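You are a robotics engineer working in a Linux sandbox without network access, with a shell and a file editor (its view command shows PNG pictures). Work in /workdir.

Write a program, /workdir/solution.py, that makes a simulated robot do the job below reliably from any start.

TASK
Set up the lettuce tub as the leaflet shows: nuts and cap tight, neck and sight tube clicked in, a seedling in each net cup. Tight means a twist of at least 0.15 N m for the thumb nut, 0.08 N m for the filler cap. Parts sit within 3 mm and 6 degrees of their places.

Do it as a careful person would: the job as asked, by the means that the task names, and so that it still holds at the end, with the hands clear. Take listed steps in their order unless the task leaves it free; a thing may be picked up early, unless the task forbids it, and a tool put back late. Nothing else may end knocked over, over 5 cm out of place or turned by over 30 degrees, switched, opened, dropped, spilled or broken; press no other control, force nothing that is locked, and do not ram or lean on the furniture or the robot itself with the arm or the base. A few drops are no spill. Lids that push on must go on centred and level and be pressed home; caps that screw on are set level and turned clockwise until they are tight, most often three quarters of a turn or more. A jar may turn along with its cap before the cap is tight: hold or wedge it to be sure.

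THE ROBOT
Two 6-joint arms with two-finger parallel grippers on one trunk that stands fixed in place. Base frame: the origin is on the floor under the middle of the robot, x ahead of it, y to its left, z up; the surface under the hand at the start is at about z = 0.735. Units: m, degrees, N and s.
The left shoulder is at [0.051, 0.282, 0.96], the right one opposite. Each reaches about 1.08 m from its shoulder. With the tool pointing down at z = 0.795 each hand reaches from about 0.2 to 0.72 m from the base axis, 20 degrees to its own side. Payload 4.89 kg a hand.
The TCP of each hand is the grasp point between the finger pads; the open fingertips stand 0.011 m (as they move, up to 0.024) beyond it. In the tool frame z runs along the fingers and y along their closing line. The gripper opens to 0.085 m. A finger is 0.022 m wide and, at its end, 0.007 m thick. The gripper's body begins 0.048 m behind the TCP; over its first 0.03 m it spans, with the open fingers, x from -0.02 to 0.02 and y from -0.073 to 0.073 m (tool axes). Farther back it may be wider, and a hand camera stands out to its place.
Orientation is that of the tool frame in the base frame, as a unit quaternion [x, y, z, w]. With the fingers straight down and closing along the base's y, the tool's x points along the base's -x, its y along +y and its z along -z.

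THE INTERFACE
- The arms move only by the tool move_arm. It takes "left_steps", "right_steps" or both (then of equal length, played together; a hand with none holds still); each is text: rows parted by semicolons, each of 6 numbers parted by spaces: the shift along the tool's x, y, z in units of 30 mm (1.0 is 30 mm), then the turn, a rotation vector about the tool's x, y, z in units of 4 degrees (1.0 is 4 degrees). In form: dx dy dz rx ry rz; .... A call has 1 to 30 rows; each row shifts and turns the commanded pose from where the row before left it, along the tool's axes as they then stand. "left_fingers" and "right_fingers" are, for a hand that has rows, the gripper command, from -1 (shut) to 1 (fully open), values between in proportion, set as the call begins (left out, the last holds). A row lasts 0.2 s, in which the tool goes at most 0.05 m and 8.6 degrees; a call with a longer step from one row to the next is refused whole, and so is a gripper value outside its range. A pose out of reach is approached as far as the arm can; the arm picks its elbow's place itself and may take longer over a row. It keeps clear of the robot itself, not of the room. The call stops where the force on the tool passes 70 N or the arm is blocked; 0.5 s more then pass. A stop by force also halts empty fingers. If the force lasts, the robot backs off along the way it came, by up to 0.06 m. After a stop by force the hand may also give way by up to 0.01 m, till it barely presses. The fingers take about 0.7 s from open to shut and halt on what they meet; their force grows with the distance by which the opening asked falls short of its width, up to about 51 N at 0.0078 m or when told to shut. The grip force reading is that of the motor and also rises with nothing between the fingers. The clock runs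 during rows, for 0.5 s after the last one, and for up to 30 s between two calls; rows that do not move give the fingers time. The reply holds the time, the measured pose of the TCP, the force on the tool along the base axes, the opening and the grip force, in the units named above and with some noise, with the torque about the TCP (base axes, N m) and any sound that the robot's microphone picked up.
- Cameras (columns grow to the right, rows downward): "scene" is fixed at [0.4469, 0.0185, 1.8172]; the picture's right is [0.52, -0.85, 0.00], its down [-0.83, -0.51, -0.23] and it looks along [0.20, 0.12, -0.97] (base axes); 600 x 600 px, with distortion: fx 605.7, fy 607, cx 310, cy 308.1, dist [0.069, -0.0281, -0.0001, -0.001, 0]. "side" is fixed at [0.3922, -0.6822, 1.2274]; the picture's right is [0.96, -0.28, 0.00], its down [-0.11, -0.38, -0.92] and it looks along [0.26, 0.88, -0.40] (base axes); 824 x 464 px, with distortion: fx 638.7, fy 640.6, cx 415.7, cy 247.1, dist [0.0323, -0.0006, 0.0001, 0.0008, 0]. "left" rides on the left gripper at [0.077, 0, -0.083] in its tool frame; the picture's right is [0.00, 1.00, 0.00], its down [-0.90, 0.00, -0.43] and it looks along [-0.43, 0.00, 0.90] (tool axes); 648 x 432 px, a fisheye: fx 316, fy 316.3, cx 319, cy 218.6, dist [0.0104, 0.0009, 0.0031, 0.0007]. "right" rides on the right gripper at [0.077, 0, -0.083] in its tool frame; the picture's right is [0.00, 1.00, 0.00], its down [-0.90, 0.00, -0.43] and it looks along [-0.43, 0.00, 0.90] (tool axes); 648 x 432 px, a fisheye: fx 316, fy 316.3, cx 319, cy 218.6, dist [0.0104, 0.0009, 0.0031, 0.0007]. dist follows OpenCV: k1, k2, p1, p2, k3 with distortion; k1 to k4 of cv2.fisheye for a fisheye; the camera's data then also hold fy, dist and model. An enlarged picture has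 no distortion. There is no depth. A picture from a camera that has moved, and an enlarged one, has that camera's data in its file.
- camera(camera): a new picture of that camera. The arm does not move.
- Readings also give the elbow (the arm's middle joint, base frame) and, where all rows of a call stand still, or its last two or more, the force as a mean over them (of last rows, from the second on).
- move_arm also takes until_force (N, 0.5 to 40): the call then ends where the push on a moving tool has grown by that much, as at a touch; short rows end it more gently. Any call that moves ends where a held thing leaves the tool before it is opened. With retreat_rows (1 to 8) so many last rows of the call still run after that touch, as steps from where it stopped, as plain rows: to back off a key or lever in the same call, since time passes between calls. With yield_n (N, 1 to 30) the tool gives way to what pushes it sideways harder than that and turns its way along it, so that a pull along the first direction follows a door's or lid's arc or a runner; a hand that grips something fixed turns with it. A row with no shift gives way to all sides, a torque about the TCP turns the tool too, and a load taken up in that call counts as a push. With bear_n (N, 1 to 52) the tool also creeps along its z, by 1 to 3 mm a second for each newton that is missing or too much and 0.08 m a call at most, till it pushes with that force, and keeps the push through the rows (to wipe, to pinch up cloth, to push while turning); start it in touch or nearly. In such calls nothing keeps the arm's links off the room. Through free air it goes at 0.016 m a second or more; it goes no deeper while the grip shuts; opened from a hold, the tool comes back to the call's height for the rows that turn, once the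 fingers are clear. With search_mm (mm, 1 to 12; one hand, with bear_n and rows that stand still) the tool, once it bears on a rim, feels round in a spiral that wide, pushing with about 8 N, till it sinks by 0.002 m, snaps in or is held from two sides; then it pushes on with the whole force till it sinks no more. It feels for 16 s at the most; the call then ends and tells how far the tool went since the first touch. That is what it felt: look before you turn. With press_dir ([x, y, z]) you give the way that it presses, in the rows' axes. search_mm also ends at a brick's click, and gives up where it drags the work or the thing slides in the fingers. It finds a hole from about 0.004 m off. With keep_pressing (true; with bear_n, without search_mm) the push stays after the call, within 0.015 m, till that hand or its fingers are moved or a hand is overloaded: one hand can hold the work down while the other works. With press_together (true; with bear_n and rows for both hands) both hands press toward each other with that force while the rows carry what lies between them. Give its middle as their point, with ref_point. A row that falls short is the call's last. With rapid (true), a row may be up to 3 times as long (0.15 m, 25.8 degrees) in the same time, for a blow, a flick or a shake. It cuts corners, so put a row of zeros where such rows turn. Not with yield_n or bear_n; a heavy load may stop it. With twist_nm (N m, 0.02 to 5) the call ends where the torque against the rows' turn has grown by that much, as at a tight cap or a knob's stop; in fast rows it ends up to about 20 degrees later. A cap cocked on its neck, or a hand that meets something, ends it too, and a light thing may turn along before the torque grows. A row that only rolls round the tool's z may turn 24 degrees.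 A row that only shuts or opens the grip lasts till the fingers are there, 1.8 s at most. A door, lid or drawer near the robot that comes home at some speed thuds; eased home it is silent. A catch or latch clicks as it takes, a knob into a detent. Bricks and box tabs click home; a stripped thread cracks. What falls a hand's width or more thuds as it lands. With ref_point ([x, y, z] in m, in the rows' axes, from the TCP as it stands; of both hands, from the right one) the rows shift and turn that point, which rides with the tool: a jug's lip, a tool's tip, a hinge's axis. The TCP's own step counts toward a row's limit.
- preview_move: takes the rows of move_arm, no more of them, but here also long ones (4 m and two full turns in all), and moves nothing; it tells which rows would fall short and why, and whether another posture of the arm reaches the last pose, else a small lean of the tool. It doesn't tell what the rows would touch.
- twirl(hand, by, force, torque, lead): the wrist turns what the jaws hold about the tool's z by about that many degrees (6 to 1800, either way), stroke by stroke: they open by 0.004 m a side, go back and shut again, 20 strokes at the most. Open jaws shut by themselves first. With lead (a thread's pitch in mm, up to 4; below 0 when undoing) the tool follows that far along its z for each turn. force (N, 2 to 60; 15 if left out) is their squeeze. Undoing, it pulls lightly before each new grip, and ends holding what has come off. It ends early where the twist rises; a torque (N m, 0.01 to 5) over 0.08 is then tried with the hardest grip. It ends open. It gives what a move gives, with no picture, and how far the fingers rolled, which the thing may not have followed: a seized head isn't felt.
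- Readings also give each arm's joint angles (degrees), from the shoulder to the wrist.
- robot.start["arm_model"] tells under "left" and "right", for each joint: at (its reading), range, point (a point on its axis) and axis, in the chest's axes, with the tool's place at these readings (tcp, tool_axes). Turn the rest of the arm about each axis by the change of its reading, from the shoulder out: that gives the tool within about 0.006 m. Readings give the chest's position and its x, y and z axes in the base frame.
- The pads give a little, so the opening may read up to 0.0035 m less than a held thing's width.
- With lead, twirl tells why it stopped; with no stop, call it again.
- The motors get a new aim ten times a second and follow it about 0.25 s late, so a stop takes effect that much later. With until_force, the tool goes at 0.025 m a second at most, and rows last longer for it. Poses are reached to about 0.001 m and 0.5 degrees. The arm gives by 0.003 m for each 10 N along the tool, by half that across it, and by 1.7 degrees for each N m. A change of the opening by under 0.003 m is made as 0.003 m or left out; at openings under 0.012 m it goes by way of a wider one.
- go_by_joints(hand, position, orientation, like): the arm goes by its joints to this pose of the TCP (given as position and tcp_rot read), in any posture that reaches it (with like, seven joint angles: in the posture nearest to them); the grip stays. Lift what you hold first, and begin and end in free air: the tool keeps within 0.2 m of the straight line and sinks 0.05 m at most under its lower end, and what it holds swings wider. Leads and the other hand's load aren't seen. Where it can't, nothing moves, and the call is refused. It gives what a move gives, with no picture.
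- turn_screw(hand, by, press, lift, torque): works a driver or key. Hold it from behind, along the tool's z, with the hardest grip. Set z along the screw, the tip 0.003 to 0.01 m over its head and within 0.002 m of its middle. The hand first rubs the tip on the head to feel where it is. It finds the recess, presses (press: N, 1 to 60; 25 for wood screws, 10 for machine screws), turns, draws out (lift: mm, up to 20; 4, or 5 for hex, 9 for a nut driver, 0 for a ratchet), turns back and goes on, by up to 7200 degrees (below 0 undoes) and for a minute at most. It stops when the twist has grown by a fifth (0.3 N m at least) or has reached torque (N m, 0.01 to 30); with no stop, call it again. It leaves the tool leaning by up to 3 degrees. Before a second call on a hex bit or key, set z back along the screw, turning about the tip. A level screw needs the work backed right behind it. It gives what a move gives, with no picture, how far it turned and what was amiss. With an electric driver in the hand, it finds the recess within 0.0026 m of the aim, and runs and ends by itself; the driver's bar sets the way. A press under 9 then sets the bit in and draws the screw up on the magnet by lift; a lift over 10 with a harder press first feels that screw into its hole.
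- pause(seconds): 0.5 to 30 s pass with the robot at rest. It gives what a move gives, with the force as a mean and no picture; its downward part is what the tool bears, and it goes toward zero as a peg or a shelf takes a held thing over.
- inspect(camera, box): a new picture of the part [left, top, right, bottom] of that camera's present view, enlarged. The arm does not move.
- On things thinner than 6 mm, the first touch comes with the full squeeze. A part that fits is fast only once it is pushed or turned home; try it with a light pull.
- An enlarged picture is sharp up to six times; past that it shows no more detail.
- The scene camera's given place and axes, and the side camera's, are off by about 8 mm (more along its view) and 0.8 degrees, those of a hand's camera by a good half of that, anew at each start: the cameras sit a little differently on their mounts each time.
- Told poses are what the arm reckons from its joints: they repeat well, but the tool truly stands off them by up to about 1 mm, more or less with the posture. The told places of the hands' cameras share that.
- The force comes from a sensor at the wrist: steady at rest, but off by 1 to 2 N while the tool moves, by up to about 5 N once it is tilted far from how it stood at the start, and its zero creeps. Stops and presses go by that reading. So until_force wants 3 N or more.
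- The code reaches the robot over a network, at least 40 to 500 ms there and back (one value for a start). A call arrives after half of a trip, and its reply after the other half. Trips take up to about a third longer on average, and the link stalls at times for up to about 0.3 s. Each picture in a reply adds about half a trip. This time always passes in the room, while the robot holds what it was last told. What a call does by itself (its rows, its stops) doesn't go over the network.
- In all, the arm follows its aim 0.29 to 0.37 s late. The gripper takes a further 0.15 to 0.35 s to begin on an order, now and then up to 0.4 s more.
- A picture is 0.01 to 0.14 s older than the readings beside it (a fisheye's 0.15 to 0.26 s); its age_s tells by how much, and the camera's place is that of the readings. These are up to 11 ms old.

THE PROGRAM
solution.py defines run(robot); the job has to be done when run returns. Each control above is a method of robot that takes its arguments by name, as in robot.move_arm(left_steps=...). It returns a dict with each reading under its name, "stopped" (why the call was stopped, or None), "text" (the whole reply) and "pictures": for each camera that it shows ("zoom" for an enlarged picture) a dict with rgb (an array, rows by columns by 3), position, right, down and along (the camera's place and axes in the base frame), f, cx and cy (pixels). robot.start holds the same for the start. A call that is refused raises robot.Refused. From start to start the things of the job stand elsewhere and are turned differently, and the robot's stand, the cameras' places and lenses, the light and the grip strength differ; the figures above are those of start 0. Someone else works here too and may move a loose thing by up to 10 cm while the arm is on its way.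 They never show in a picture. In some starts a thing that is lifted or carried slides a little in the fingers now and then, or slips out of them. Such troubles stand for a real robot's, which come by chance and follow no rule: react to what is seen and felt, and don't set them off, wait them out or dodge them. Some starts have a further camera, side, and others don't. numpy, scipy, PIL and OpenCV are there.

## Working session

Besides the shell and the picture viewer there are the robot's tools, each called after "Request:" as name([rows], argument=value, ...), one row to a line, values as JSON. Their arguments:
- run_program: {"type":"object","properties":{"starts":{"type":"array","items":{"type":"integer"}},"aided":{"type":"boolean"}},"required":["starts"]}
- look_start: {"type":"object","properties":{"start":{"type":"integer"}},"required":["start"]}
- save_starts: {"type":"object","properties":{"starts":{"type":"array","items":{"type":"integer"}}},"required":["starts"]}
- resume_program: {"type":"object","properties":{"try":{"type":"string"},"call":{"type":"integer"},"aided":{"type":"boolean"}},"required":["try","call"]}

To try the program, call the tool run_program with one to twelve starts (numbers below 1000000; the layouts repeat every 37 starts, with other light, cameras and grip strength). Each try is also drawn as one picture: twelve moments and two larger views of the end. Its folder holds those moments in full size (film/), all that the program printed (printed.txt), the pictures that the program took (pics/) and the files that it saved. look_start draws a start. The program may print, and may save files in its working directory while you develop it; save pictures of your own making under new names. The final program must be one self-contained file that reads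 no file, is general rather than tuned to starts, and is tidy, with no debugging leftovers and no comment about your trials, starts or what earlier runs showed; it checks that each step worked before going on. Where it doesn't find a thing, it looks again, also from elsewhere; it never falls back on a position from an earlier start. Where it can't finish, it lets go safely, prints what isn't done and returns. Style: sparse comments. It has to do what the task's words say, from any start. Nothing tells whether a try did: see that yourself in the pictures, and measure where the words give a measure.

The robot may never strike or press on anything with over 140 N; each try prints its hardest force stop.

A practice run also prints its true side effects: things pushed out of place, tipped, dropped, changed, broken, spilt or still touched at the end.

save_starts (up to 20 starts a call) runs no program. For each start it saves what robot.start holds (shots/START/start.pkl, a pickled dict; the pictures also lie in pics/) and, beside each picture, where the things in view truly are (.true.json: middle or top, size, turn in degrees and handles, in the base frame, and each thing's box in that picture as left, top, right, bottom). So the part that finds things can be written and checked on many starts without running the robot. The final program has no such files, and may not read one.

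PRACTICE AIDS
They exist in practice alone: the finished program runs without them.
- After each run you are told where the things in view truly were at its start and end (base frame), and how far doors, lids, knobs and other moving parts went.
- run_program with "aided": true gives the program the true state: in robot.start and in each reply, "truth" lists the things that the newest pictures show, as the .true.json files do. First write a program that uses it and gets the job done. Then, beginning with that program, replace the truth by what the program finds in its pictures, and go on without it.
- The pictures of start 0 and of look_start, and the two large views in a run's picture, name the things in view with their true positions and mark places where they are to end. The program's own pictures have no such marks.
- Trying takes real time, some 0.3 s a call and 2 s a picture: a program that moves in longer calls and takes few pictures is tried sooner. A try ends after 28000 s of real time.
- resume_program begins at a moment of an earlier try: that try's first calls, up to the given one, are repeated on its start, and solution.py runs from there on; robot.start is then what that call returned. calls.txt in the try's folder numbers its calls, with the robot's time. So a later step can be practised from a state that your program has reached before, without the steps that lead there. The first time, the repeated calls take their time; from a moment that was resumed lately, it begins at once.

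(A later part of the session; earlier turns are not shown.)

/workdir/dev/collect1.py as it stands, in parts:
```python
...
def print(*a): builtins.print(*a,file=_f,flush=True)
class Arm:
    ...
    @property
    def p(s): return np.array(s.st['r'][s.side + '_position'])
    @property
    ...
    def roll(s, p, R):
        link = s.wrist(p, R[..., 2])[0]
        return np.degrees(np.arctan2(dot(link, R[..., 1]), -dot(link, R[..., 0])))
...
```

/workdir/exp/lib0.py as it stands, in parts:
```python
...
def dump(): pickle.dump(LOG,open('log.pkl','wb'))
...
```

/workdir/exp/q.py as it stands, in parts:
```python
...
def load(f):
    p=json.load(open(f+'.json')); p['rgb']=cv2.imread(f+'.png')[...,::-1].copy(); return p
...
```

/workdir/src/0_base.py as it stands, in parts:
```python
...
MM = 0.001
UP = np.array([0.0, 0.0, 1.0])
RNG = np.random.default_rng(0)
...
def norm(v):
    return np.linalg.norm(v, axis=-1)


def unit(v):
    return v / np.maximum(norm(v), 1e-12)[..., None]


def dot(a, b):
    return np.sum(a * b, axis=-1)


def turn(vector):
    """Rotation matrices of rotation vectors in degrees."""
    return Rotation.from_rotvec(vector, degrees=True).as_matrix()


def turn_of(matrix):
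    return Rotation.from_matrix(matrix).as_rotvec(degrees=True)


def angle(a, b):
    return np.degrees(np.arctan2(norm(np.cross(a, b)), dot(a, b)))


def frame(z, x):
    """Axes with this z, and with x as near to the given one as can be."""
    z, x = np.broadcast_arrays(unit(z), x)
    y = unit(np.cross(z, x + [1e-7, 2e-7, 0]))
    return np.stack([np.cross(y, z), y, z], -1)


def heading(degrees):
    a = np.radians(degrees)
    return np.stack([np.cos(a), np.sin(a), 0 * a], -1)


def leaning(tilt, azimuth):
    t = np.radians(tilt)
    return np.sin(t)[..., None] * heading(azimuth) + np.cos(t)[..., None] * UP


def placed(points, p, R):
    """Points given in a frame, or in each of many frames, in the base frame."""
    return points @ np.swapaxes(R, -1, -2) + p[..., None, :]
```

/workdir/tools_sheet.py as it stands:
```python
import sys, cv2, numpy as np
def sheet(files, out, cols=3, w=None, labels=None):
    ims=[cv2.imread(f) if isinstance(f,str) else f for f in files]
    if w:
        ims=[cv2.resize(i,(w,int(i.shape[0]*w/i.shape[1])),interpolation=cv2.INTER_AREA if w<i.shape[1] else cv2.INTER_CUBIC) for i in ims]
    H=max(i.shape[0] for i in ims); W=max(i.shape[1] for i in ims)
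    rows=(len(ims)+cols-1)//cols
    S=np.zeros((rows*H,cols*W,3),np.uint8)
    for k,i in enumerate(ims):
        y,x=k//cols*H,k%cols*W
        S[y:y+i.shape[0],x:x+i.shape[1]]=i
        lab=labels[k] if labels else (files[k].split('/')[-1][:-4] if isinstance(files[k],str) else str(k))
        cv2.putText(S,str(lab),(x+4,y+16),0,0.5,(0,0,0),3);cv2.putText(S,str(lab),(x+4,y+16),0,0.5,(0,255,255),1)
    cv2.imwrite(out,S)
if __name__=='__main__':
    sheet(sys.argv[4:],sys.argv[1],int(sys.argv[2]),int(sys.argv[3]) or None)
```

View /workdir/tmp/a.png

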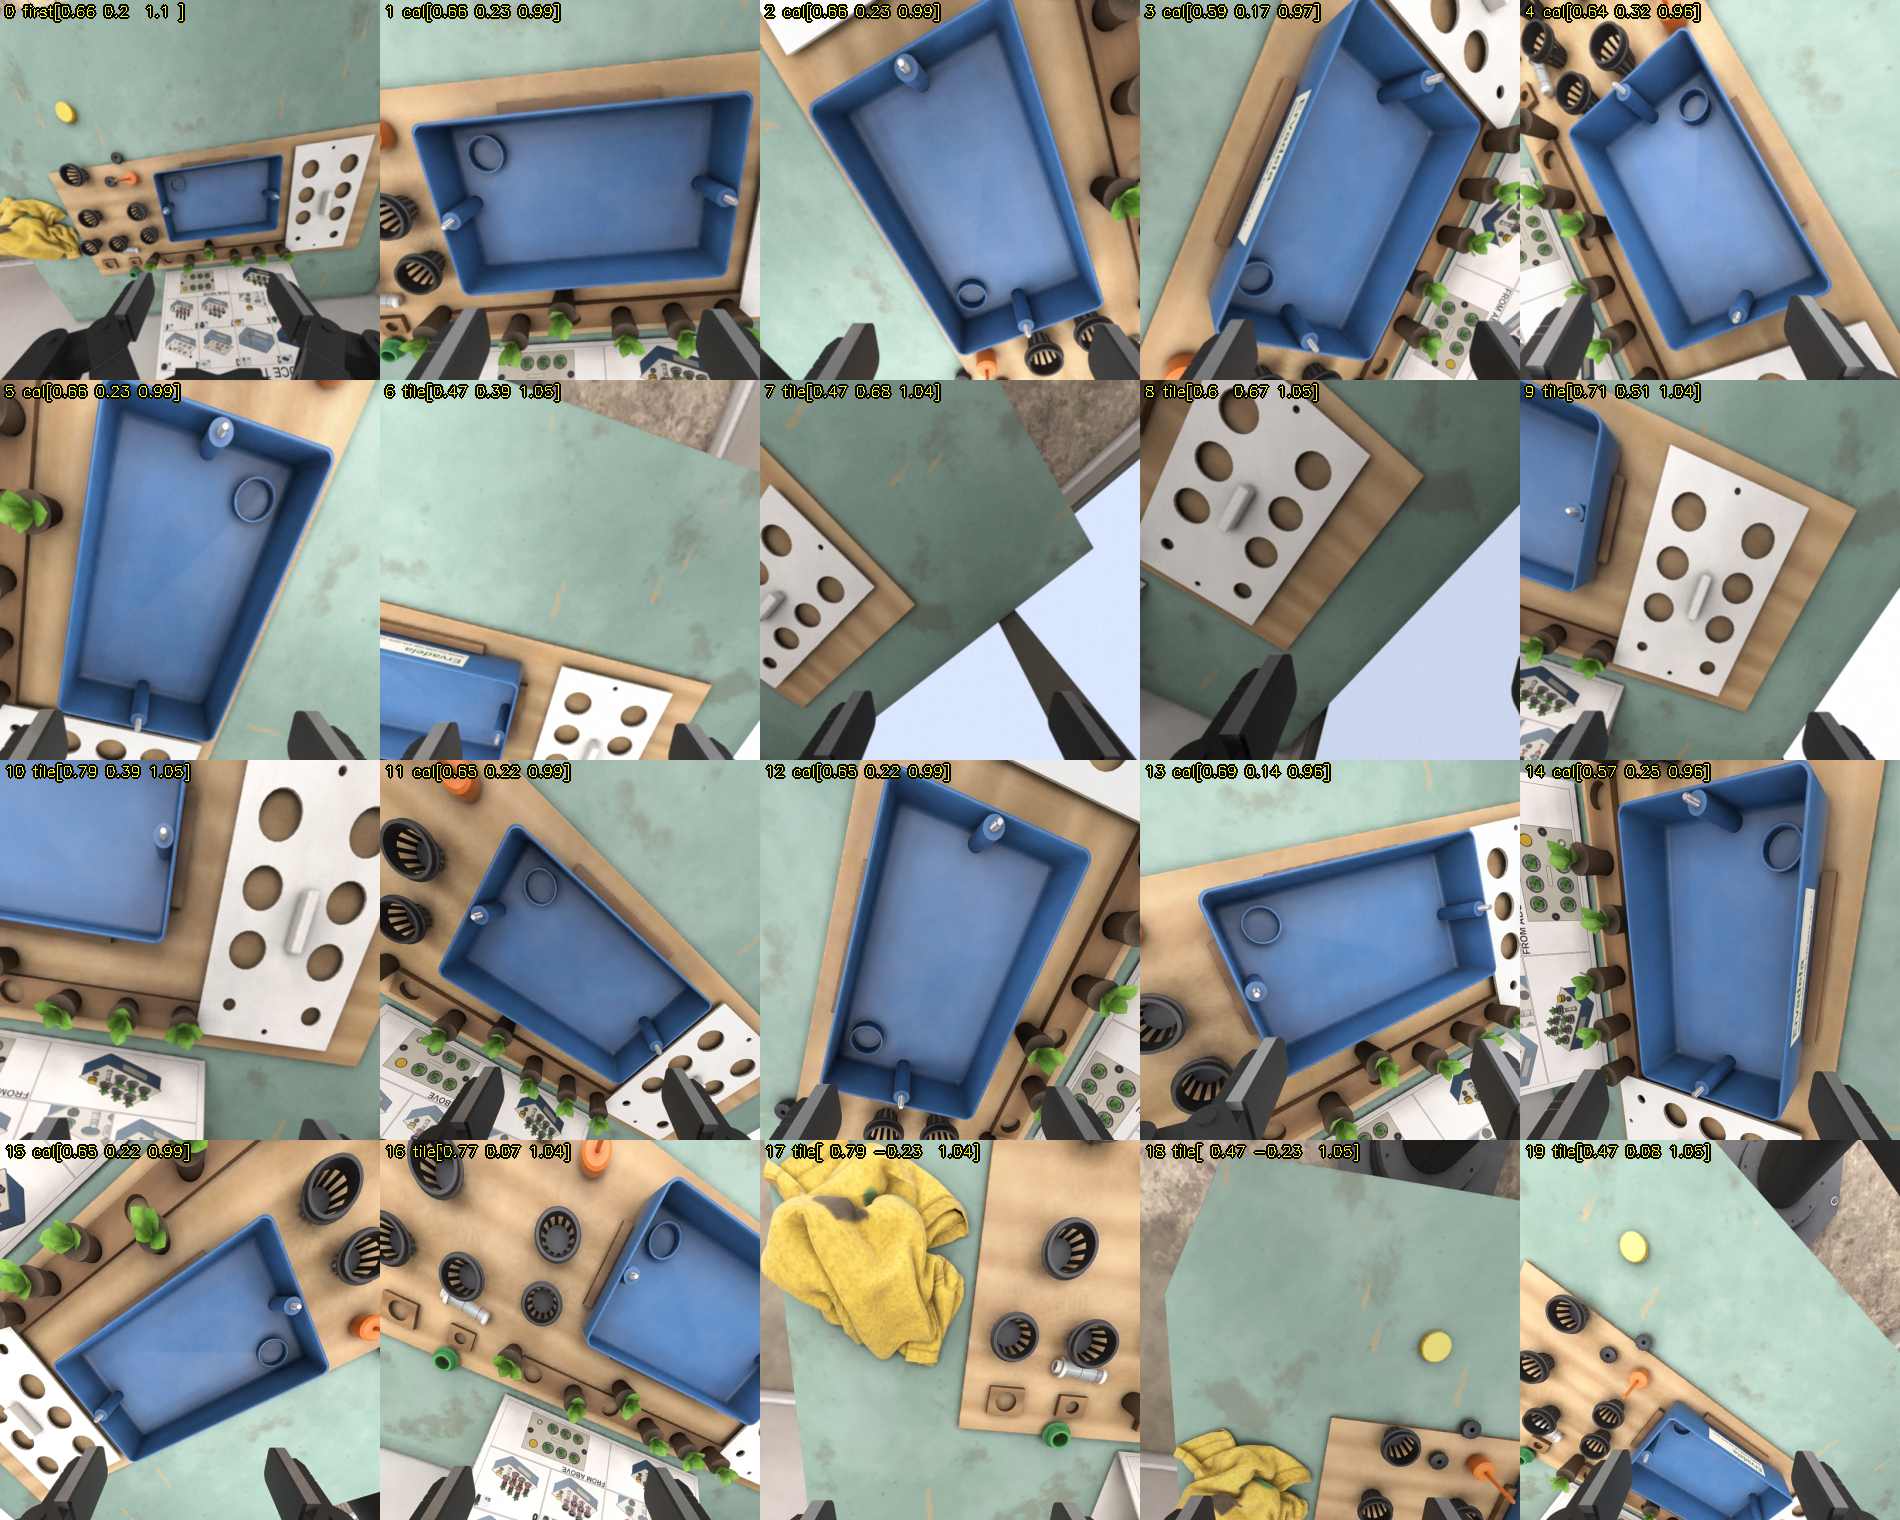

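```bash
cd /workdir && sed -i "1s/.*/import sys; sys.path[:0]=['exp','.']/" dev/mosaic.py && python3 dev/mosaic.py 0 2 4 9 && python3 -c "
import cv2; i=cv2.imread('tmp/a.png'); cv2.imwrite('tmp/a.png',cv2.resize(i,None,fx=.8,fy=.8,interpolation=cv2.INTER_AREA))"
```

```text
(no output)
```

View /workdir/tmp/a.png

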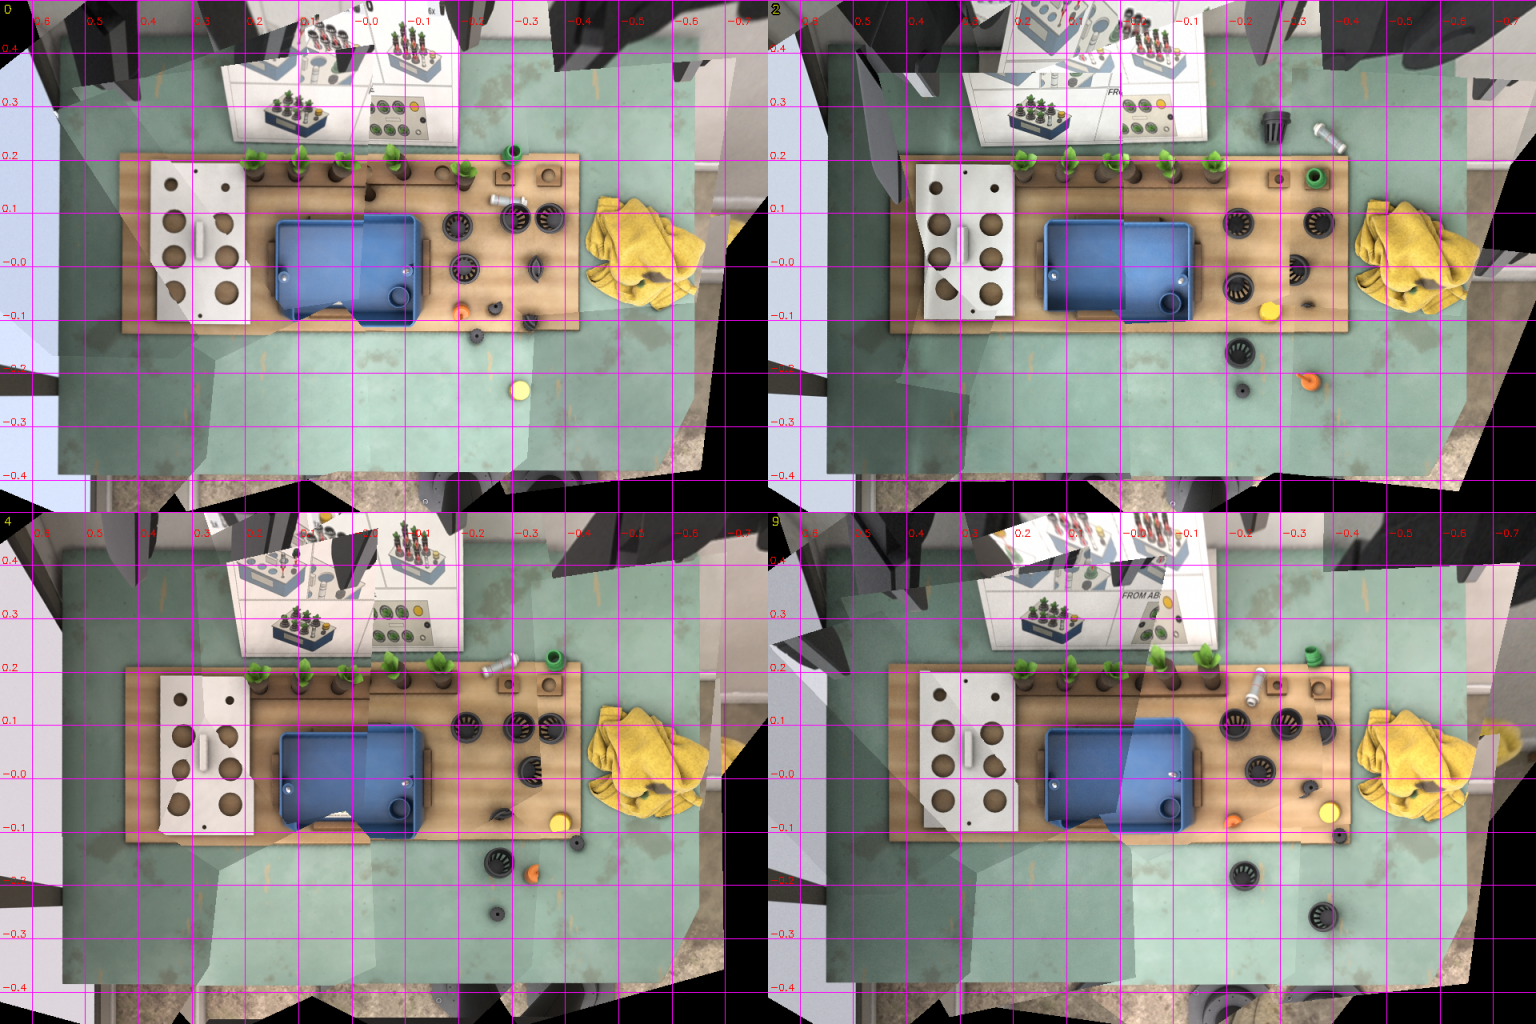

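```bash
cd /workdir
cat > src/1_shapes.py <<'EOF'


# ---------------------------------------------------------------- shapes

# log(red / green), log(blue / green) and log(brightness) of each colour, and their spreads
COLOURS = {
    'black': ((0.0, 0.03, -2.2), (0.11, 0.11, 1.1)),
    'soil': ((0.25, -0.15, -1.8), (0.12, 0.14, 0.7)),
    'leaf': ((-0.35, -0.9, -0.5), (0.16, 0.35, 0.9)),
    'green': ((-0.8, -0.5, -0.6), (0.3, 0.22, 1.0)),
    'yellow': ((0.12, -1.0, 0.0), (0.12, 0.4, 0.8)),
    'orange': ((0.6, -0.7, -0.2), (0.24, 0.4, 0.9)),
    'red': ((0.5, 0.02, -0.3), (0.35, 0.13, 0.7)),
    'white': ((0.0, 0.02, 0.15), (0.08, 0.09, 0.6)),
    'blue': ((-0.55, 0.45, -0.7), (0.42, 0.27, 1.4)),
}
BLACK, SOIL, LEAF, GREEN, YELLOW, ORANGE, RED, WHITE, BLUE = range(len(COLOURS))


def spread(weights, n):
    """n indices, spread in proportion to the weights."""
    total = np.cumsum(weights)
    return np.searchsorted(total, (np.arange(n) + 0.5) / n * total[-1])


class Lathe:
    """A solid of revolution about its z, given by its section: radius and height in mm."""

    def __init__(self, name, section, colours, rests=()):
        self.name, self.rests = name, rests
        self.section = np.array(section) * MM
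        self.colours = np.resize(colours, len(section))
        self.palette = np.unique(self.colours)
        self.radius, self.height = self.section.max(0)
        self.middle = UP * self.height / 2
        solid = np.zeros((1100, 300), np.uint8)
        cv2.fillPoly(solid, [np.round(self.section * 1e4 + [0, 20]).astype(np.int32)], 1)
        self.solid = solid > 0
        self.core = cv2.erode(solid, np.ones((3, 3), np.uint8)) > 0

    def sole(self, tilt):
        """Height of the middle over a level top that it rests on."""
        t = np.radians(np.asarray(tilt))[..., None]
        r, h = self.section.T
        return np.max(r * np.sin(t) + (self.height / 2 - h) * np.cos(t), -1)

    def surface(self, face, along, around):
        """Points, outward normals, and tangents round and along the axis."""
        start = self.section[face]
        dr, dh = (np.roll(self.section, -1, 0) - self.section)[face].T
        out = heading(around)
        points = (start[:, 0] + along * dr)[:, None] * out + (start[:, 1] + along * dh)[:, None] * UP
        normal = unit(dh[:, None] * out - dr[:, None] * UP)
        return points, normal, np.cross(UP, out), unit(dr[:, None] * out + dh[:, None] * UP)

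    def crosses(self, solid, points, rays, steps):
        trail = points[:, None] + rays[:, None] * steps[:, None]
        r = np.clip(norm(trail[..., :2]) * 1e4 + 0.5, 0, 299).astype(int)
        h = np.clip(trail[..., 2] * 1e4 + 20.5, 0, 1099).astype(int)
        return solid[h, r].any(1)

    @lru_cache(None)
    def look(self, tilt):
        """Edges, and spots within and round the outline, seen from this tilt towards x."""
        eye = self.middle + 0.2 * leaning(tilt, 0.0)
        steps = np.geomspace(0.4 * MM, self.height + self.radius, 50)
        edges, faces = [], []
        for i, ((r, h), (r2, h2)) in enumerate(zip(self.section, np.roll(self.section, -1, 0))):
            n = int(r * 3000)
            edges += [(i, 0, 360 * k / n, 0) for k in range(n)]
            n = int(np.hypot(r2 - r, h2 - h) / (2 * MM)) + 1
            faces += [(i, (k + 0.5) / n, a + 7 * k, np.hypot(r2 - r, h2 - h) * (r + r2) / n)
                      for k in range(n) for a in range(0, 360, 15)]
            cosine = (r + (r2 - r) / (h2 - h) * (eye[2] - h)) / max(eye[0], 1e-9) if h2 > h + MM else 2
            if abs(cosine) < 1:
                edges += [(i, (k + 0.5) / n, s * np.degrees(np.arccos(cosine)), 1) for k in range(n) for s in (-1, 1)]
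        face, along, around, limb = np.array(edges).T
        points, _, ring, line = self.surface(face.astype(int), along, around)
        tangent = np.where(limb[:, None] > 0, line, ring)
        rays = unit(eye - points)
        side = unit(np.cross(tangent, rays))
        filled = [self.crosses(self.solid, points + s * 0.6 * MM * side, rays, np.r_[-steps, steps]) for s in (-1, 1)]
        outward = side * (1.0 * filled[0] - filled[1])[:, None]
        colour = self.colours[face.astype(int)]
        seen = ~self.crosses(self.core, points, rays, steps) & (norm(np.cross(tangent, rays)) > 0.25)
        rim = spread(seen * norm(outward) * norm(np.cross(tangent, rays)), 36)
        outer = points[rim] + outward[rim] * np.resize([1.5 * MM, 3 * MM], (36, 1)), colour[rim]
        edges = [v[seen & (colour != LEAF)] for v in (points, tangent, outward, colour)]

        face, along, around, area = np.array(faces).T
        points, normal, _, _ = self.surface(face.astype(int), along, around)
        rays = unit(eye - points)
        shown = area * (np.maximum(dot(normal, rays), 0) * ~self.crosses(self.core, points, rays, steps) + 1e-6)
        colour = self.colours[face.astype(int)]
        inner = np.concatenate([spread(shown * (colour == c), 48 // len(self.palette)) for c in self.palette])
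        return edges, (np.r_[points[inner], outer[0]], np.r_[colour[inner], outer[1]])

    def facing(self, p, R, eye):
        sight = eye - p - R[..., 2] * self.height / 2
        return 4 * np.round(angle(sight, R[..., 2]) / 4).astype(int), frame(R[..., 2], sight)

    def edges(self, p, R, eye):
        """Points, tangents, outward directions (zero within the outline) and colours."""
        tilt, axes = self.facing(p, R, eye)
        points, tangent, outward, colour = self.look(int(tilt))[0]
        return placed(points, p, axes), tangent @ axes.T, outward @ axes.T, colour

    def spots(self, p, R, eye):
        """For many poses: 48 points that show the given colours, then 36 that do not."""
        tilt, axes = self.facing(p, R, eye)
        tilts, index = np.unique(tilt, return_inverse=True)
        points, colour = map(np.array, zip(*[self.look(int(t))[1] for t in tilts]))
        return placed(points[index], p, axes), colour[index]


def outline(half_x, half_y, corner):
    """Points and outward normals round a rectangle with rounded corners, in mm."""
    points, normals = [], []
    for side, (depth, half) in enumerate([(half_x, half_y), (half_y, half_x)] * 2):
        out, along = heading(90.0 * side), heading(90.0 * side + 90)
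        for t in np.linspace(corner - half, half - corner, int(half / 3)):
            points.append(depth * out + t * along)
            normals.append(out)
    return np.array(points) * MM, np.array(normals)


def circles(holes):
    """Points and inward normals round holes given by x, y and radius in mm."""
    out = [heading(np.linspace(0, 360, int(14 + r), endpoint=False)) for _, _, r in holes]
    points = [[x, y, 0] + r * o for (x, y, r), o in zip(holes, out)]
    return np.concatenate(points) * MM, -np.concatenate(out)


class Plate:
    """A shape with a flat top at its own z = 0, and with lathes standing on or under it."""

    def __init__(self, name, colour, size, holes=(), lathes=()):
        self.name, self.colour, self.size, self.lathes = name, colour, np.array(size) * MM, lathes
        self.middle, self.radius = np.zeros(3), np.hypot(*self.size[:2])
        rims = [outline(*size)] + ([circles(holes)] if holes else [])
        self.rim, self.outward = map(np.concatenate, zip(*rims))

    def edges(self, p, R, eye):
        sight = (eye - p) @ R
        clean = dot(sight - self.rim, self.outward) < 0
        out = self.outward[clean] @ R.T
        found = [(placed(self.rim[clean], p, R), np.cross(R[:, 2], out), out, np.full(len(out), self.colour))]
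        for lathe, place in self.lathes:
            points, tangent, outward, colour = lathe.edges(p + R @ place * MM, R, eye)
            local = (points - p) @ R
            mouth = local + (sight - local) * np.maximum(-local[:, 2:] / (sight[2] - local[:, 2:]), 0)
            seen = np.all(np.abs(mouth[:, :2]) < self.size[:2] - 4 * MM, 1)
            found.append([v[seen] for v in (points, tangent, 0 * outward, colour)])
        return [np.concatenate(v) for v in zip(*found)]

    def spots(self, p, R, eye):
        inner, outer = (np.linspace(0, len(self.rim) - 1, n).astype(int) for n in (48, 36))
        points = np.r_[self.rim[inner] - 4 * MM * self.outward[inner], self.rim[outer] + 4 * MM * self.outward[outer]]
        return placed(points, p, R), np.full((len(p), len(points)), self.colour)


STUDS = [(0, 128), (0, -128)]
RING_AT, NECK_AT = (-52, -100), (52, -100)
CUPS_AT = list(product((46, -46), (88, 26, -36)))

STUD = Lathe('stud', [(0, 0), (8.5, 0), (8.5, 30), (3, 30), (3, 46), (2, 47), (0, 47)], BLUE)
RING = Lathe('ring', [(16.2, 0), (18.1, 0), (18.1, 10), (16.2, 10)], BLUE)
TUB = Plate('tub', BLUE, (85, 140, 9), lathes=[(STUD, (*at, -30)) for at in STUDS] + [(RING, (*RING_AT, -68.5))])
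LID = Plate('lid', WHITE, (87, 142, 2),
            [(*at, 3.5) for at in STUDS] + [(*at, 21) for at in CUPS_AT] + [(*NECK_AT, 12.1), (*RING_AT, 7.4)])

FLOAT = Lathe('float', [(0, 0), (15, 0), (15, 26.3), (12.1, 29.4), (2.5, 29.4), (2.5, 94.5), (0, 97)], ORANGE,
              rests=(0, 95))
NUT = Lathe('thumb nut', [(3.35, 0), (8, 0), (8, 3), (12.8, 3), (12.8, 15), (3.35, 15)], BLACK,
            rests=(0, 25, 50, 90, 180))
TUBE = Lathe('sight tube', [(5, 0), (7.2, 0), (7.2, 5.9), (11.6, 5.9), (11.6, 11.1), (9, 11.1), (9, 30.3), (9, 31.3),
                            (9, 50.4), (9, 51.4), (9, 63), (8, 64), (0, 64), (0, 58), (5, 58)],
             [WHITE] * 6 + [RED, WHITE, RED] + [WHITE] * 6, rests=(0, 93))
NECK = Lathe('filler neck', [(9.85, 0), (11.9, 0), (11.9, 7.5), (18.1, 7.5), (18.1, 10.4), (12.85, 10.4), (12.85, 25),
                             (9.85, 25)], GREEN, rests=(0, 25, 50, 110, 180))
CAP = Lathe('filler cap', [(13.3, 0), (17.4, 0), (17.4, 14.2), (16.6, 15.3), (0, 15.3), (0, 13.3), (13.3, 13.3)],
            YELLOW, rests=(0, 22, 90, 180))
CUP = Lathe('net cup', [(0, 0), (14.6, 0), (21.3, 34.4), (26, 34.4), (26, 36.9), (23.5, 36.9), (23.5, 46.4),
                        (20.4, 46.4), (13, 3), (0, 3)], BLACK, rests=(0, 20, 72, 180))
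SEEDLING = Lathe('seedling', [(0, 0), (12.2, 0), (17.4, 50.7), (6, 50.7), (15, 70), (8, 80), (0, 80)],
                 [SOIL] * 3 + [LEAF] * 3 + [SOIL], rests=(0, 84))


class Thing:
    """A shape with its place p and axes R."""

    def __init__(self, shape, p, R, score=0.0):
        self.shape, self.p, self.R, self.score = shape, p, R, score

    @property
    def axis(self):
        return self.R[:, 2]

    @property
    def tilt(self):
        return angle(self.axis, UP)

    @property
    def middle(self):
        return self.p + self.R @ self.shape.middle

    def at(self, x, y, z):
        return self.p + self.R @ [x, y, z] * MM

    def copy(self):
        return Thing(self.shape, self.p, self.R, self.score)
EOF
cat > src/2_vision.py <<'EOF'


# ---------------------------------------------------------------- vision

CAMERA_AT = np.array([77, 0, -83]) * MM
CAMERA_AXES = turn([0, -25.5, 0]) @ turn([0, 0, 90])
UNSURE = 0.35


def tip_depth(width):
    """How far the fingertips stand beyond the TCP."""
    return 0.0245 - 0.05715 + np.sqrt(0.05715 ** 2 - (width / 2 - 0.0054) ** 2)


class Camera:
    """What is learnt of a hand camera: how it sits off its told place, and its colour cast."""

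    def __init__(self):
        self.shift, self.twist, self.cast = np.zeros(3), np.eye(3), np.zeros(3)


class View:
    """An enlarged picture from a hand camera."""

    def __init__(self, picture, camera, width):
        self.camera, self.width = camera, width
        self.rgb = picture['rgb'].astype(np.float32)
        self.f, self.centre = picture['f'], np.array([picture['cx'], picture['cy']]) - 0.5
        self.told_eye = np.array(picture['position'])
        self.told_axes = frame(np.array(picture['along']), np.array(picture['right']))
        self.tool_R = self.told_axes @ CAMERA_AXES.T
        self.tool_p = self.told_eye - self.tool_R @ CAMERA_AT
        self.log = np.log(cv2.GaussianBlur(self.rgb, (0, 0), 0.8) + 12)
        self.weigh()

    @property
    def eye(self):
        return self.told_eye + self.told_axes @ self.camera.shift

    @property
    def axes(self):
        return self.told_axes @ self.camera.twist

    def project(self, points):
        local = (points - self.eye) @ self.axes
        return local[..., :2] * (self.f / np.maximum(local[..., 2:], 0.01)) + self.centre

    def rays(self, pixels):
        return unit(np.insert((pixels - self.centre) / self.f, 2, 1, -1)) @ self.axes.T

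    def index(self, pixels):
        """Rows and columns; what lies outside the picture falls on its border."""
        column, row = np.moveaxis(np.clip(pixels + 0.5, 0, np.array(self.rgb.shape[1::-1]) - 1).astype(int), -1, 0)
        return row, column

    def cover(self, mask, points):
        pixels = np.clip(self.project(points), -3000, 3000).astype(np.int32)
        cv2.fillConvexPoly(mask, cv2.convexHull(pixels), 1)

    def weigh(self):
        """Marks what the fingers hide, and rates how well each pixel shows each colour."""
        blind = np.pad(np.zeros(np.array(self.rgb.shape[:2]) - 6, np.uint8), 3, constant_values=1)
        y, z = self.width / 2 / MM, tip_depth(self.width) / MM
        for side in (-1, 1):
            for half, corners in ((12, [(y - 1, z + 1), (y + 9, z + 1), (y + 16, z - 20), (y - 1, z - 38)]),
                                  (15, [(y - 1, z - 38), (y + 16, z - 20), (y + 33, z - 48), (68, -80), (10, -80)])):
                points = np.array([(s * half, side * a, b) for a, b in corners for s in (-1, 1)]) * MM
                self.cover(blind, placed(points, self.tool_p, self.tool_R))
        self.blind = blind > 0
        red, green, blue = np.moveaxis(self.log - self.camera.cast.astype(np.float32), -1, 0)
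        light = (red + green + blue) / 3
        features = red - green, blue - green, light - np.percentile(light[~self.blind][::7], 70)
        gaps = [sum(((v - m) / s) ** 2 for v, m, s in zip(features, *model)) for model in COLOURS.values()]
        self.evidence = 1 / (1 + np.array(gaps) ** 3)
        self.evidence[RED] = cv2.dilate(self.evidence[RED], np.ones((5, 5), np.uint8))
        self.evidence[:, self.blind] = UNSURE

    def sample(self, image, pixels):
        x, y = np.moveaxis(pixels.astype(np.float32), -1, 0)
        return cv2.remap(image, x, y, cv2.INTER_LINEAR, borderMode=cv2.BORDER_REPLICATE)


def likeness(shape, p, R, views):
    """For many poses, how well the shape's colours fill its outline and stop there."""
    total = 0
    for view in views:
        points, colour = shape.spots(p, R, view.eye)
        evidence = view.evidence[(colour, *view.index(view.project(points)))]
        total = total + evidence[:, :48].mean(1) - 0.7 * evidence[:, 48:].mean(1)
    return total / len(views)


def settle(thing, views, slack, axes=np.eye(3)):
    """Shakes a thing into the pose of best likeness; slack is in mm along and degrees about the axes."""
    shape, mean, scatter = thing.shape, np.zeros(6), np.eye(6)
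    for _ in range(7):
        steps = RNG.multivariate_normal(mean, scatter, 120)
        steps[0] = mean
        R = turn(steps[:, 3:] * slack[3:] @ axes.T) @ thing.R
        p = thing.middle + steps[:, :3] * slack[:3] @ axes.T * MM - R @ shape.middle
        scores = likeness(shape, p, R, views)
        best = np.argsort(0.01 * dot(steps, steps) - scores)[:20]
        mean, scatter = steps[best].mean(0), 0.7 * np.cov(steps[best].T) + 0.3 * scatter
    thing.p, thing.R, thing.score = p[best[0]], R[best[0]], scores[best[0]]


def match(thing, view, reach):
    """Finds the thing's edges in a view: their points, the normals of their planes of sight, and weights."""
    points, tangent, outward, colour = thing.shape.edges(thing.p, thing.R, view.eye)
    pixels = view.project(points)
    keep = ~view.blind[view.index(pixels)]
    if not keep.any():
        return np.zeros((0, 3)), np.zeros((0, 3)), np.zeros(0)
    points, tangent, outward, colour, pixels = (v[keep] for v in (points, tangent, outward, colour, pixels))
    along = unit(view.project(points + 1e-4 * tangent) - pixels)
    across = along[:, ::-1] * [1, -1]
    facing = np.sign(dot(view.project(points + 1e-4 * outward) - pixels, across))
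    span = max(reach * MM * view.f / norm(thing.middle - view.eye), 1.5)
    pitch = max(0.5, span / 12)
    t = pitch * np.arange(-int(span / pitch) - 8, int(span / pitch) + 9)
    line = pixels[:, None] + t[:, None] * across[:, None]
    shades = sum(view.sample(view.rgb, line + k * pitch * along[:, None]) for k in (-2, 0, 2)) / 3
    slope = norm(gaussian_filter1d(shades, 1.8, 1, 1)) / np.sqrt(shades.mean(2) + 20)
    evidence = view.evidence[(colour[:, None], *view.index(line))]
    drop = np.clip(-10 * facing[:, None] * gaussian_filter1d(evidence, 4, 1, 1), 0, 1)
    worth = np.minimum(slope / 0.5, 1) * np.where(facing[:, None] == 0, 0.5 if reach < 1.5 else 0.1, 0.15 + drop)
    peak = (slope >= np.roll(slope, 1, 1)) & (slope > np.roll(slope, -1, 1)) & (np.abs(t) <= span)
    worth = worth * (peak & ~view.blind[view.index(line)])
    i = np.clip(np.argmax(worth * slope ** 0.3 * np.exp(-0.7 * (t / span) ** 2), 1), 1, len(t) - 2)
    row = np.arange(len(i))
    a, b, c = (slope[row, i + k] for k in (-1, 0, 1))
    found = t[i] + pitch * np.clip(0.5 * (a - c) / np.minimum(a - 2 * b + c, -1e-9), -1, 1)
    return points, unit(np.cross(view.rays(pixels + found[:, None] * across), tangent)), worth[row, i]


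def align(thing, views, slack, axes=np.eye(3), reaches=(3, 2, 1.2, 0.8, 0.6), camera=None):
    """Fits a thing's edges, and a camera's seat if one is given. Returns the share of edges that fit."""
    start, unknowns = thing.copy(), 12 if camera else 6
    prior = np.diag(1 / np.r_[slack, 6, 6, 6, 1, 1, 1][:unknowns] ** 2)
    for reach in reaches:
        rows, gaps, worth = [], [], []
        for view in views:
            points, normal, weight = match(thing, view, reach)
            arm, sight = points - thing.middle, points - view.eye
            rows.append(np.c_[normal @ axes, np.radians(np.cross(arm, normal) @ axes / MM),
                              -normal @ view.told_axes, np.radians(np.cross(normal, sight) @ view.told_axes / MM)])
            gaps.append(dot(normal, sight) / MM)
            worth.append(weight)
        rows, gaps, worth = np.concatenate(rows)[:, :unknowns], np.concatenate(gaps), np.concatenate(worth)
        if len(gaps) < 12:
            return 0.0
        gone = np.r_[(thing.middle - start.middle) @ axes / MM, turn_of(thing.R @ start.R.T) @ axes]
        if camera:
            gone = np.r_[gone, camera.shift / MM, turn_of(camera.twist)]
        step = np.zeros(unknowns)
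        for scale in (0.8, 0.4, 0.25, 0.25):
            weight = worth / (1 + ((gaps + rows @ step) / (scale * reach)) ** 2) * 1200 * len(views) / len(gaps)
            step = -np.linalg.solve(rows.T * weight @ rows + prior, rows.T * weight @ gaps + prior @ gone)
        middle = thing.middle + axes @ step[:3] * MM
        thing.R = turn(axes @ step[3:6]) @ thing.R
        thing.p = middle - thing.R @ thing.shape.middle
        if camera:
            camera.shift, camera.twist = camera.shift + step[6:9] * MM, turn(step[9:]) @ camera.twist
    return float(np.mean((worth > 0.2) & (np.abs(gaps + rows @ step) < 0.5)))
EOF
cat > dev/lab.py <<'EOF'
import sys, glob, pickle, json, time
sys.path.insert(0,'.')
exec(''.join(open(f).read() for f in sorted(glob.glob('/workdir/src/*.py'))))
from tools_sheet import sheet
np.set_printoptions(precision=2,suppress=True,linewidth=170)
def truth(st):
    T=[]
    for c in ('scene','left','right'):
        for t in json.load(open(f'shots/{st}/pics/000_{c}.true.json'))['things']:
            if not any(t['centre']==u['centre'] for u in T): T.append(t)
    return T
def draw(view,things,size=480,crop=None,spots=False):
    im=np.clip(view.rgb[...,::-1],0,255).astype(np.uint8).copy()
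    im[view.blind]=im[view.blind]*0.7+np.array([60,0,0])
    k=size/im.shape[0]; o=np.zeros(2)
    if crop is not None:
        uv=view.project(crop.shape.edges(crop.p,crop.R,view.eye)[0]); lo,hi=uv.min(0),uv.max(0); r=(hi-lo).max()*0.7; k=size/2/r; o=(lo+hi)/2-r
    M=np.array([[k,0,-k*o[0]],[0,k,-k*o[1]]]); im=cv2.warpAffine(im,M,(size,size),flags=cv2.INTER_CUBIC if k>1 else cv2.INTER_LINEAR)
    for t in things:
        X,T,N,C=t.shape.edges(t.p,t.R,view.eye)
        for p,n in zip(view.project(X),norm(N)):
            if np.abs(p).max()<1e4: cv2.circle(im,tuple(np.round((M@[*p,1])*16).astype(int)),12,(255,0,255) if n>0 else (255,255,0),-1,cv2.LINE_AA,4)
        if crop is None:
            p=M@[*view.project(t.middle),1]
            if np.abs(p).max()<1e4: cv2.putText(im,'%s %.2f'%(t.shape.name.split()[-1][:4],t.score),tuple(p.astype(int)),0,0.4,(0,0,255),1,cv2.LINE_AA)
    return im
EOF
cat > dev/t_cal.py <<'EOF'
exec(open('dev/lab.py').read())
res={}
for st in range(12):
    L=pickle.load(open(f'runs/011_start{st}/log.pkl','rb'))
    lid=[t for t in truth(st) if 'lid' in t['name']][0]['centre']; c=np.array([lid[0]-.045,lid[1]-.28,.816])
    for side in ('left','right'):
        t0=time.time()
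        cam=Camera(); V=[View(l['pic'],cam,l['w']) for l in L if l['side']==side and l['tag']=='cal']
        tub=Thing(TUB,c+[0.004,-0.005,0],turn([0,0,1.]))
        t1=time.time()
        q=align(tub,V,np.array([20,20,1,.05,.05,5]),reaches=(14,10,6,4,2.5,1.4,1,1,1),camera=cam)
        print(st,side,'q %.2f'%q,(tub.p-c)*1000,turn_of(tub.R),cam.shift*1000,turn_of(cam.twist),'t %.2f %.2f'%(t1-t0,time.time()-t1))
        res[st,side]=(cam.shift,cam.twist,tub.p,tub.R)
        if st==0 and side=='right': sheet([draw(v,[tub],640) for v in V],'tmp/a.png',3)
pickle.dump(res,open('tmp/cal.pkl','wb'))
print(np.load('tmp/fix0_left.npy')*[1000,1000,1000,57.3,57.3,57.3])
EOF
python3 dev/t_cal.py
```

```text
0 left q 0.47 [ 1.35  0.68 -0.46] [ 0.06 -0.    0.37] [-6.08  1.51  2.04] [ 0.01  0.36 -0.42] t 0.23 0.29
0 right q 0.73 [-0.81 -0.25  0.06] [0.01 0.02 0.27] [-1.89 -1.43 -6.92] [-0.21 -0.11 -0.74] t 0.21 0.22
1 left q 0.58 [ 0.71  0.23 -0.59] [ 0.02 -0.02 -0.02] [-1.14  5.43 -0.79] [ 0.28  0.   -0.3 ] t 0.14 0.19
1 right q 0.66 [ 0.71  0.06 -0.3 ] [0.05 0.01 0.1 ] [-0.09  0.72  0.61] [ 0.13 -0.19  0.35] t 0.11 0.18
2 left q 0.61 [-0.96 -1.24 -0.95] [-0.03 -0.01 -0.19] [-0.66  2.86 -4.36] [-0.12 -0.55 -0.17] t 0.11 0.20
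2 right q 0.56 [-0.06  0.01 -0.66] [-0.05 -0.03 -0.29] [-0.7   3.82  5.79] [-0.03 -0.03  0.13] t 0.11 0.19
3 left q 0.58 [ 1.1  -1.64 -0.79] [-0.02 -0.01  0.14] [-3.16  2.71  5.43] [ 0.4  -0.   -0.03] t 0.12 0.20
3 right q 0.58 [-0.35 -1.35  0.05] [-0.02 -0.02  0.16] [-0.2  -2.83 -6.68] [-0.03  0.41 -0.42] t 0.11 0.20
4 left q 0.56 [ 0.75 -1.49 -0.32] [ 0.   -0.02  0.05] [ 1.69  4.77 -1.16] [-0.03  0.1  -0.14] t 0.13 0.22
4 right q 0.55 [ 0.01 -2.86 -0.54] [-0.05  0.   -0.4 ] [-0.55 -7.35 -0.41] [-0.06 -0.15  0.3 ] t 0.13 0.23
5 left q 0.73 [ 0.89  1.14 -0.62] [ 0.   -0.   -0.14] [ 2.41 -3.99 -3.82] [ 0.38 -0.07 -0.19] t 0.13 0.23
5 right q 0.72 [ 1.15 -0.02 -0.21] [0.03 0.   0.04] [3.02 3.2  0.06] [0.07 0.8  0.37] t 0.12 0.22
6 left q 0.57 [-1.08 -0.65 -1.47] [-0.03 -0.01  0.46] [ 4.57  2.02 -6.72] [-0.48  0.07 -0.59] t 0.13 0.22
6 right q 0.56 [-0.2   0.13  0.07] [-0.02 -0.02  0.04] [-0.9  -0.92  2.44] [-0.16  0.11 -0.3 ] t 0.15 0.23
7 left q 0.47 [ 0.86  1.3  -0.83] [ 0.01 -0.02  0.5 ] [-2.01  0.38 -5.24] [ 0.45  0.32 -0.34] t 0.12 0.19
7 right q 0.47 [ 1.41 -0.1  -0.01] [-0.02 -0.01  2.05] [-3.47  3.28  6.78] [-0.11 -0.26 -2.19] t 0.12 0.21
8 left q 0.52 [ 0.58 -0.85 -0.36] [-0.04 -0.04 -0.47] [ 1.23  4.66 -7.1 ] [ 0.61 -0.38  0.41] t 0.10 0.19
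8 right q 0.61 [ 1.29 -1.1  -0.62] [-0.05  0.   -0.75] [-3.69  2.56  1.16] [0.29 0.01 0.67] t 0.11 0.19
9 left q 0.53 [ 0.79 -1.07 -0.71] [-0.05 -0.01  0.11] [ 0.97  1.23 -5.31] [ 0.39 -0.26 -0.41] t 0.11 0.18
9 right q 0.51 [ 0.11 -1.74  0.06] [-0.01 -0.03  0.06] [ 1.59 -3.05 -4.22] [-0.78 -0.24  0.32] t 0.11 0.17
10 left q 0.58 [ 0.25 -0.76 -0.1 ] [-0.02 -0.02  0.45] [-4.54  5.9  -0.97] [ 0.05 -0.56 -0.72] t 0.10 0.18
10 right q 0.54 [ 0.51 -1.21  0.5 ] [-0.06 -0.02  0.6 ] [ 1.21 -2.88  0.26] [ 0.24 -0.2  -0.44] t 0.11 0.18
11 left q 0.64 [-0.59 -1.63 -0.93] [-0.02  0.01  0.  ] [-3.61  2.2  -8.59] [ 0.01  0.26 -0.06] t 0.10 0.17
11 right q 0.59 [-1.03 -0.53 -0.26] [-0.07 -0.02 -0.15] [ 1.93 -3.35 -7.38] [-0.6   0.07  0.5 ] t 0.11 0.17
[-5.    0.29  3.57 -0.14  0.19 -0.32]
```

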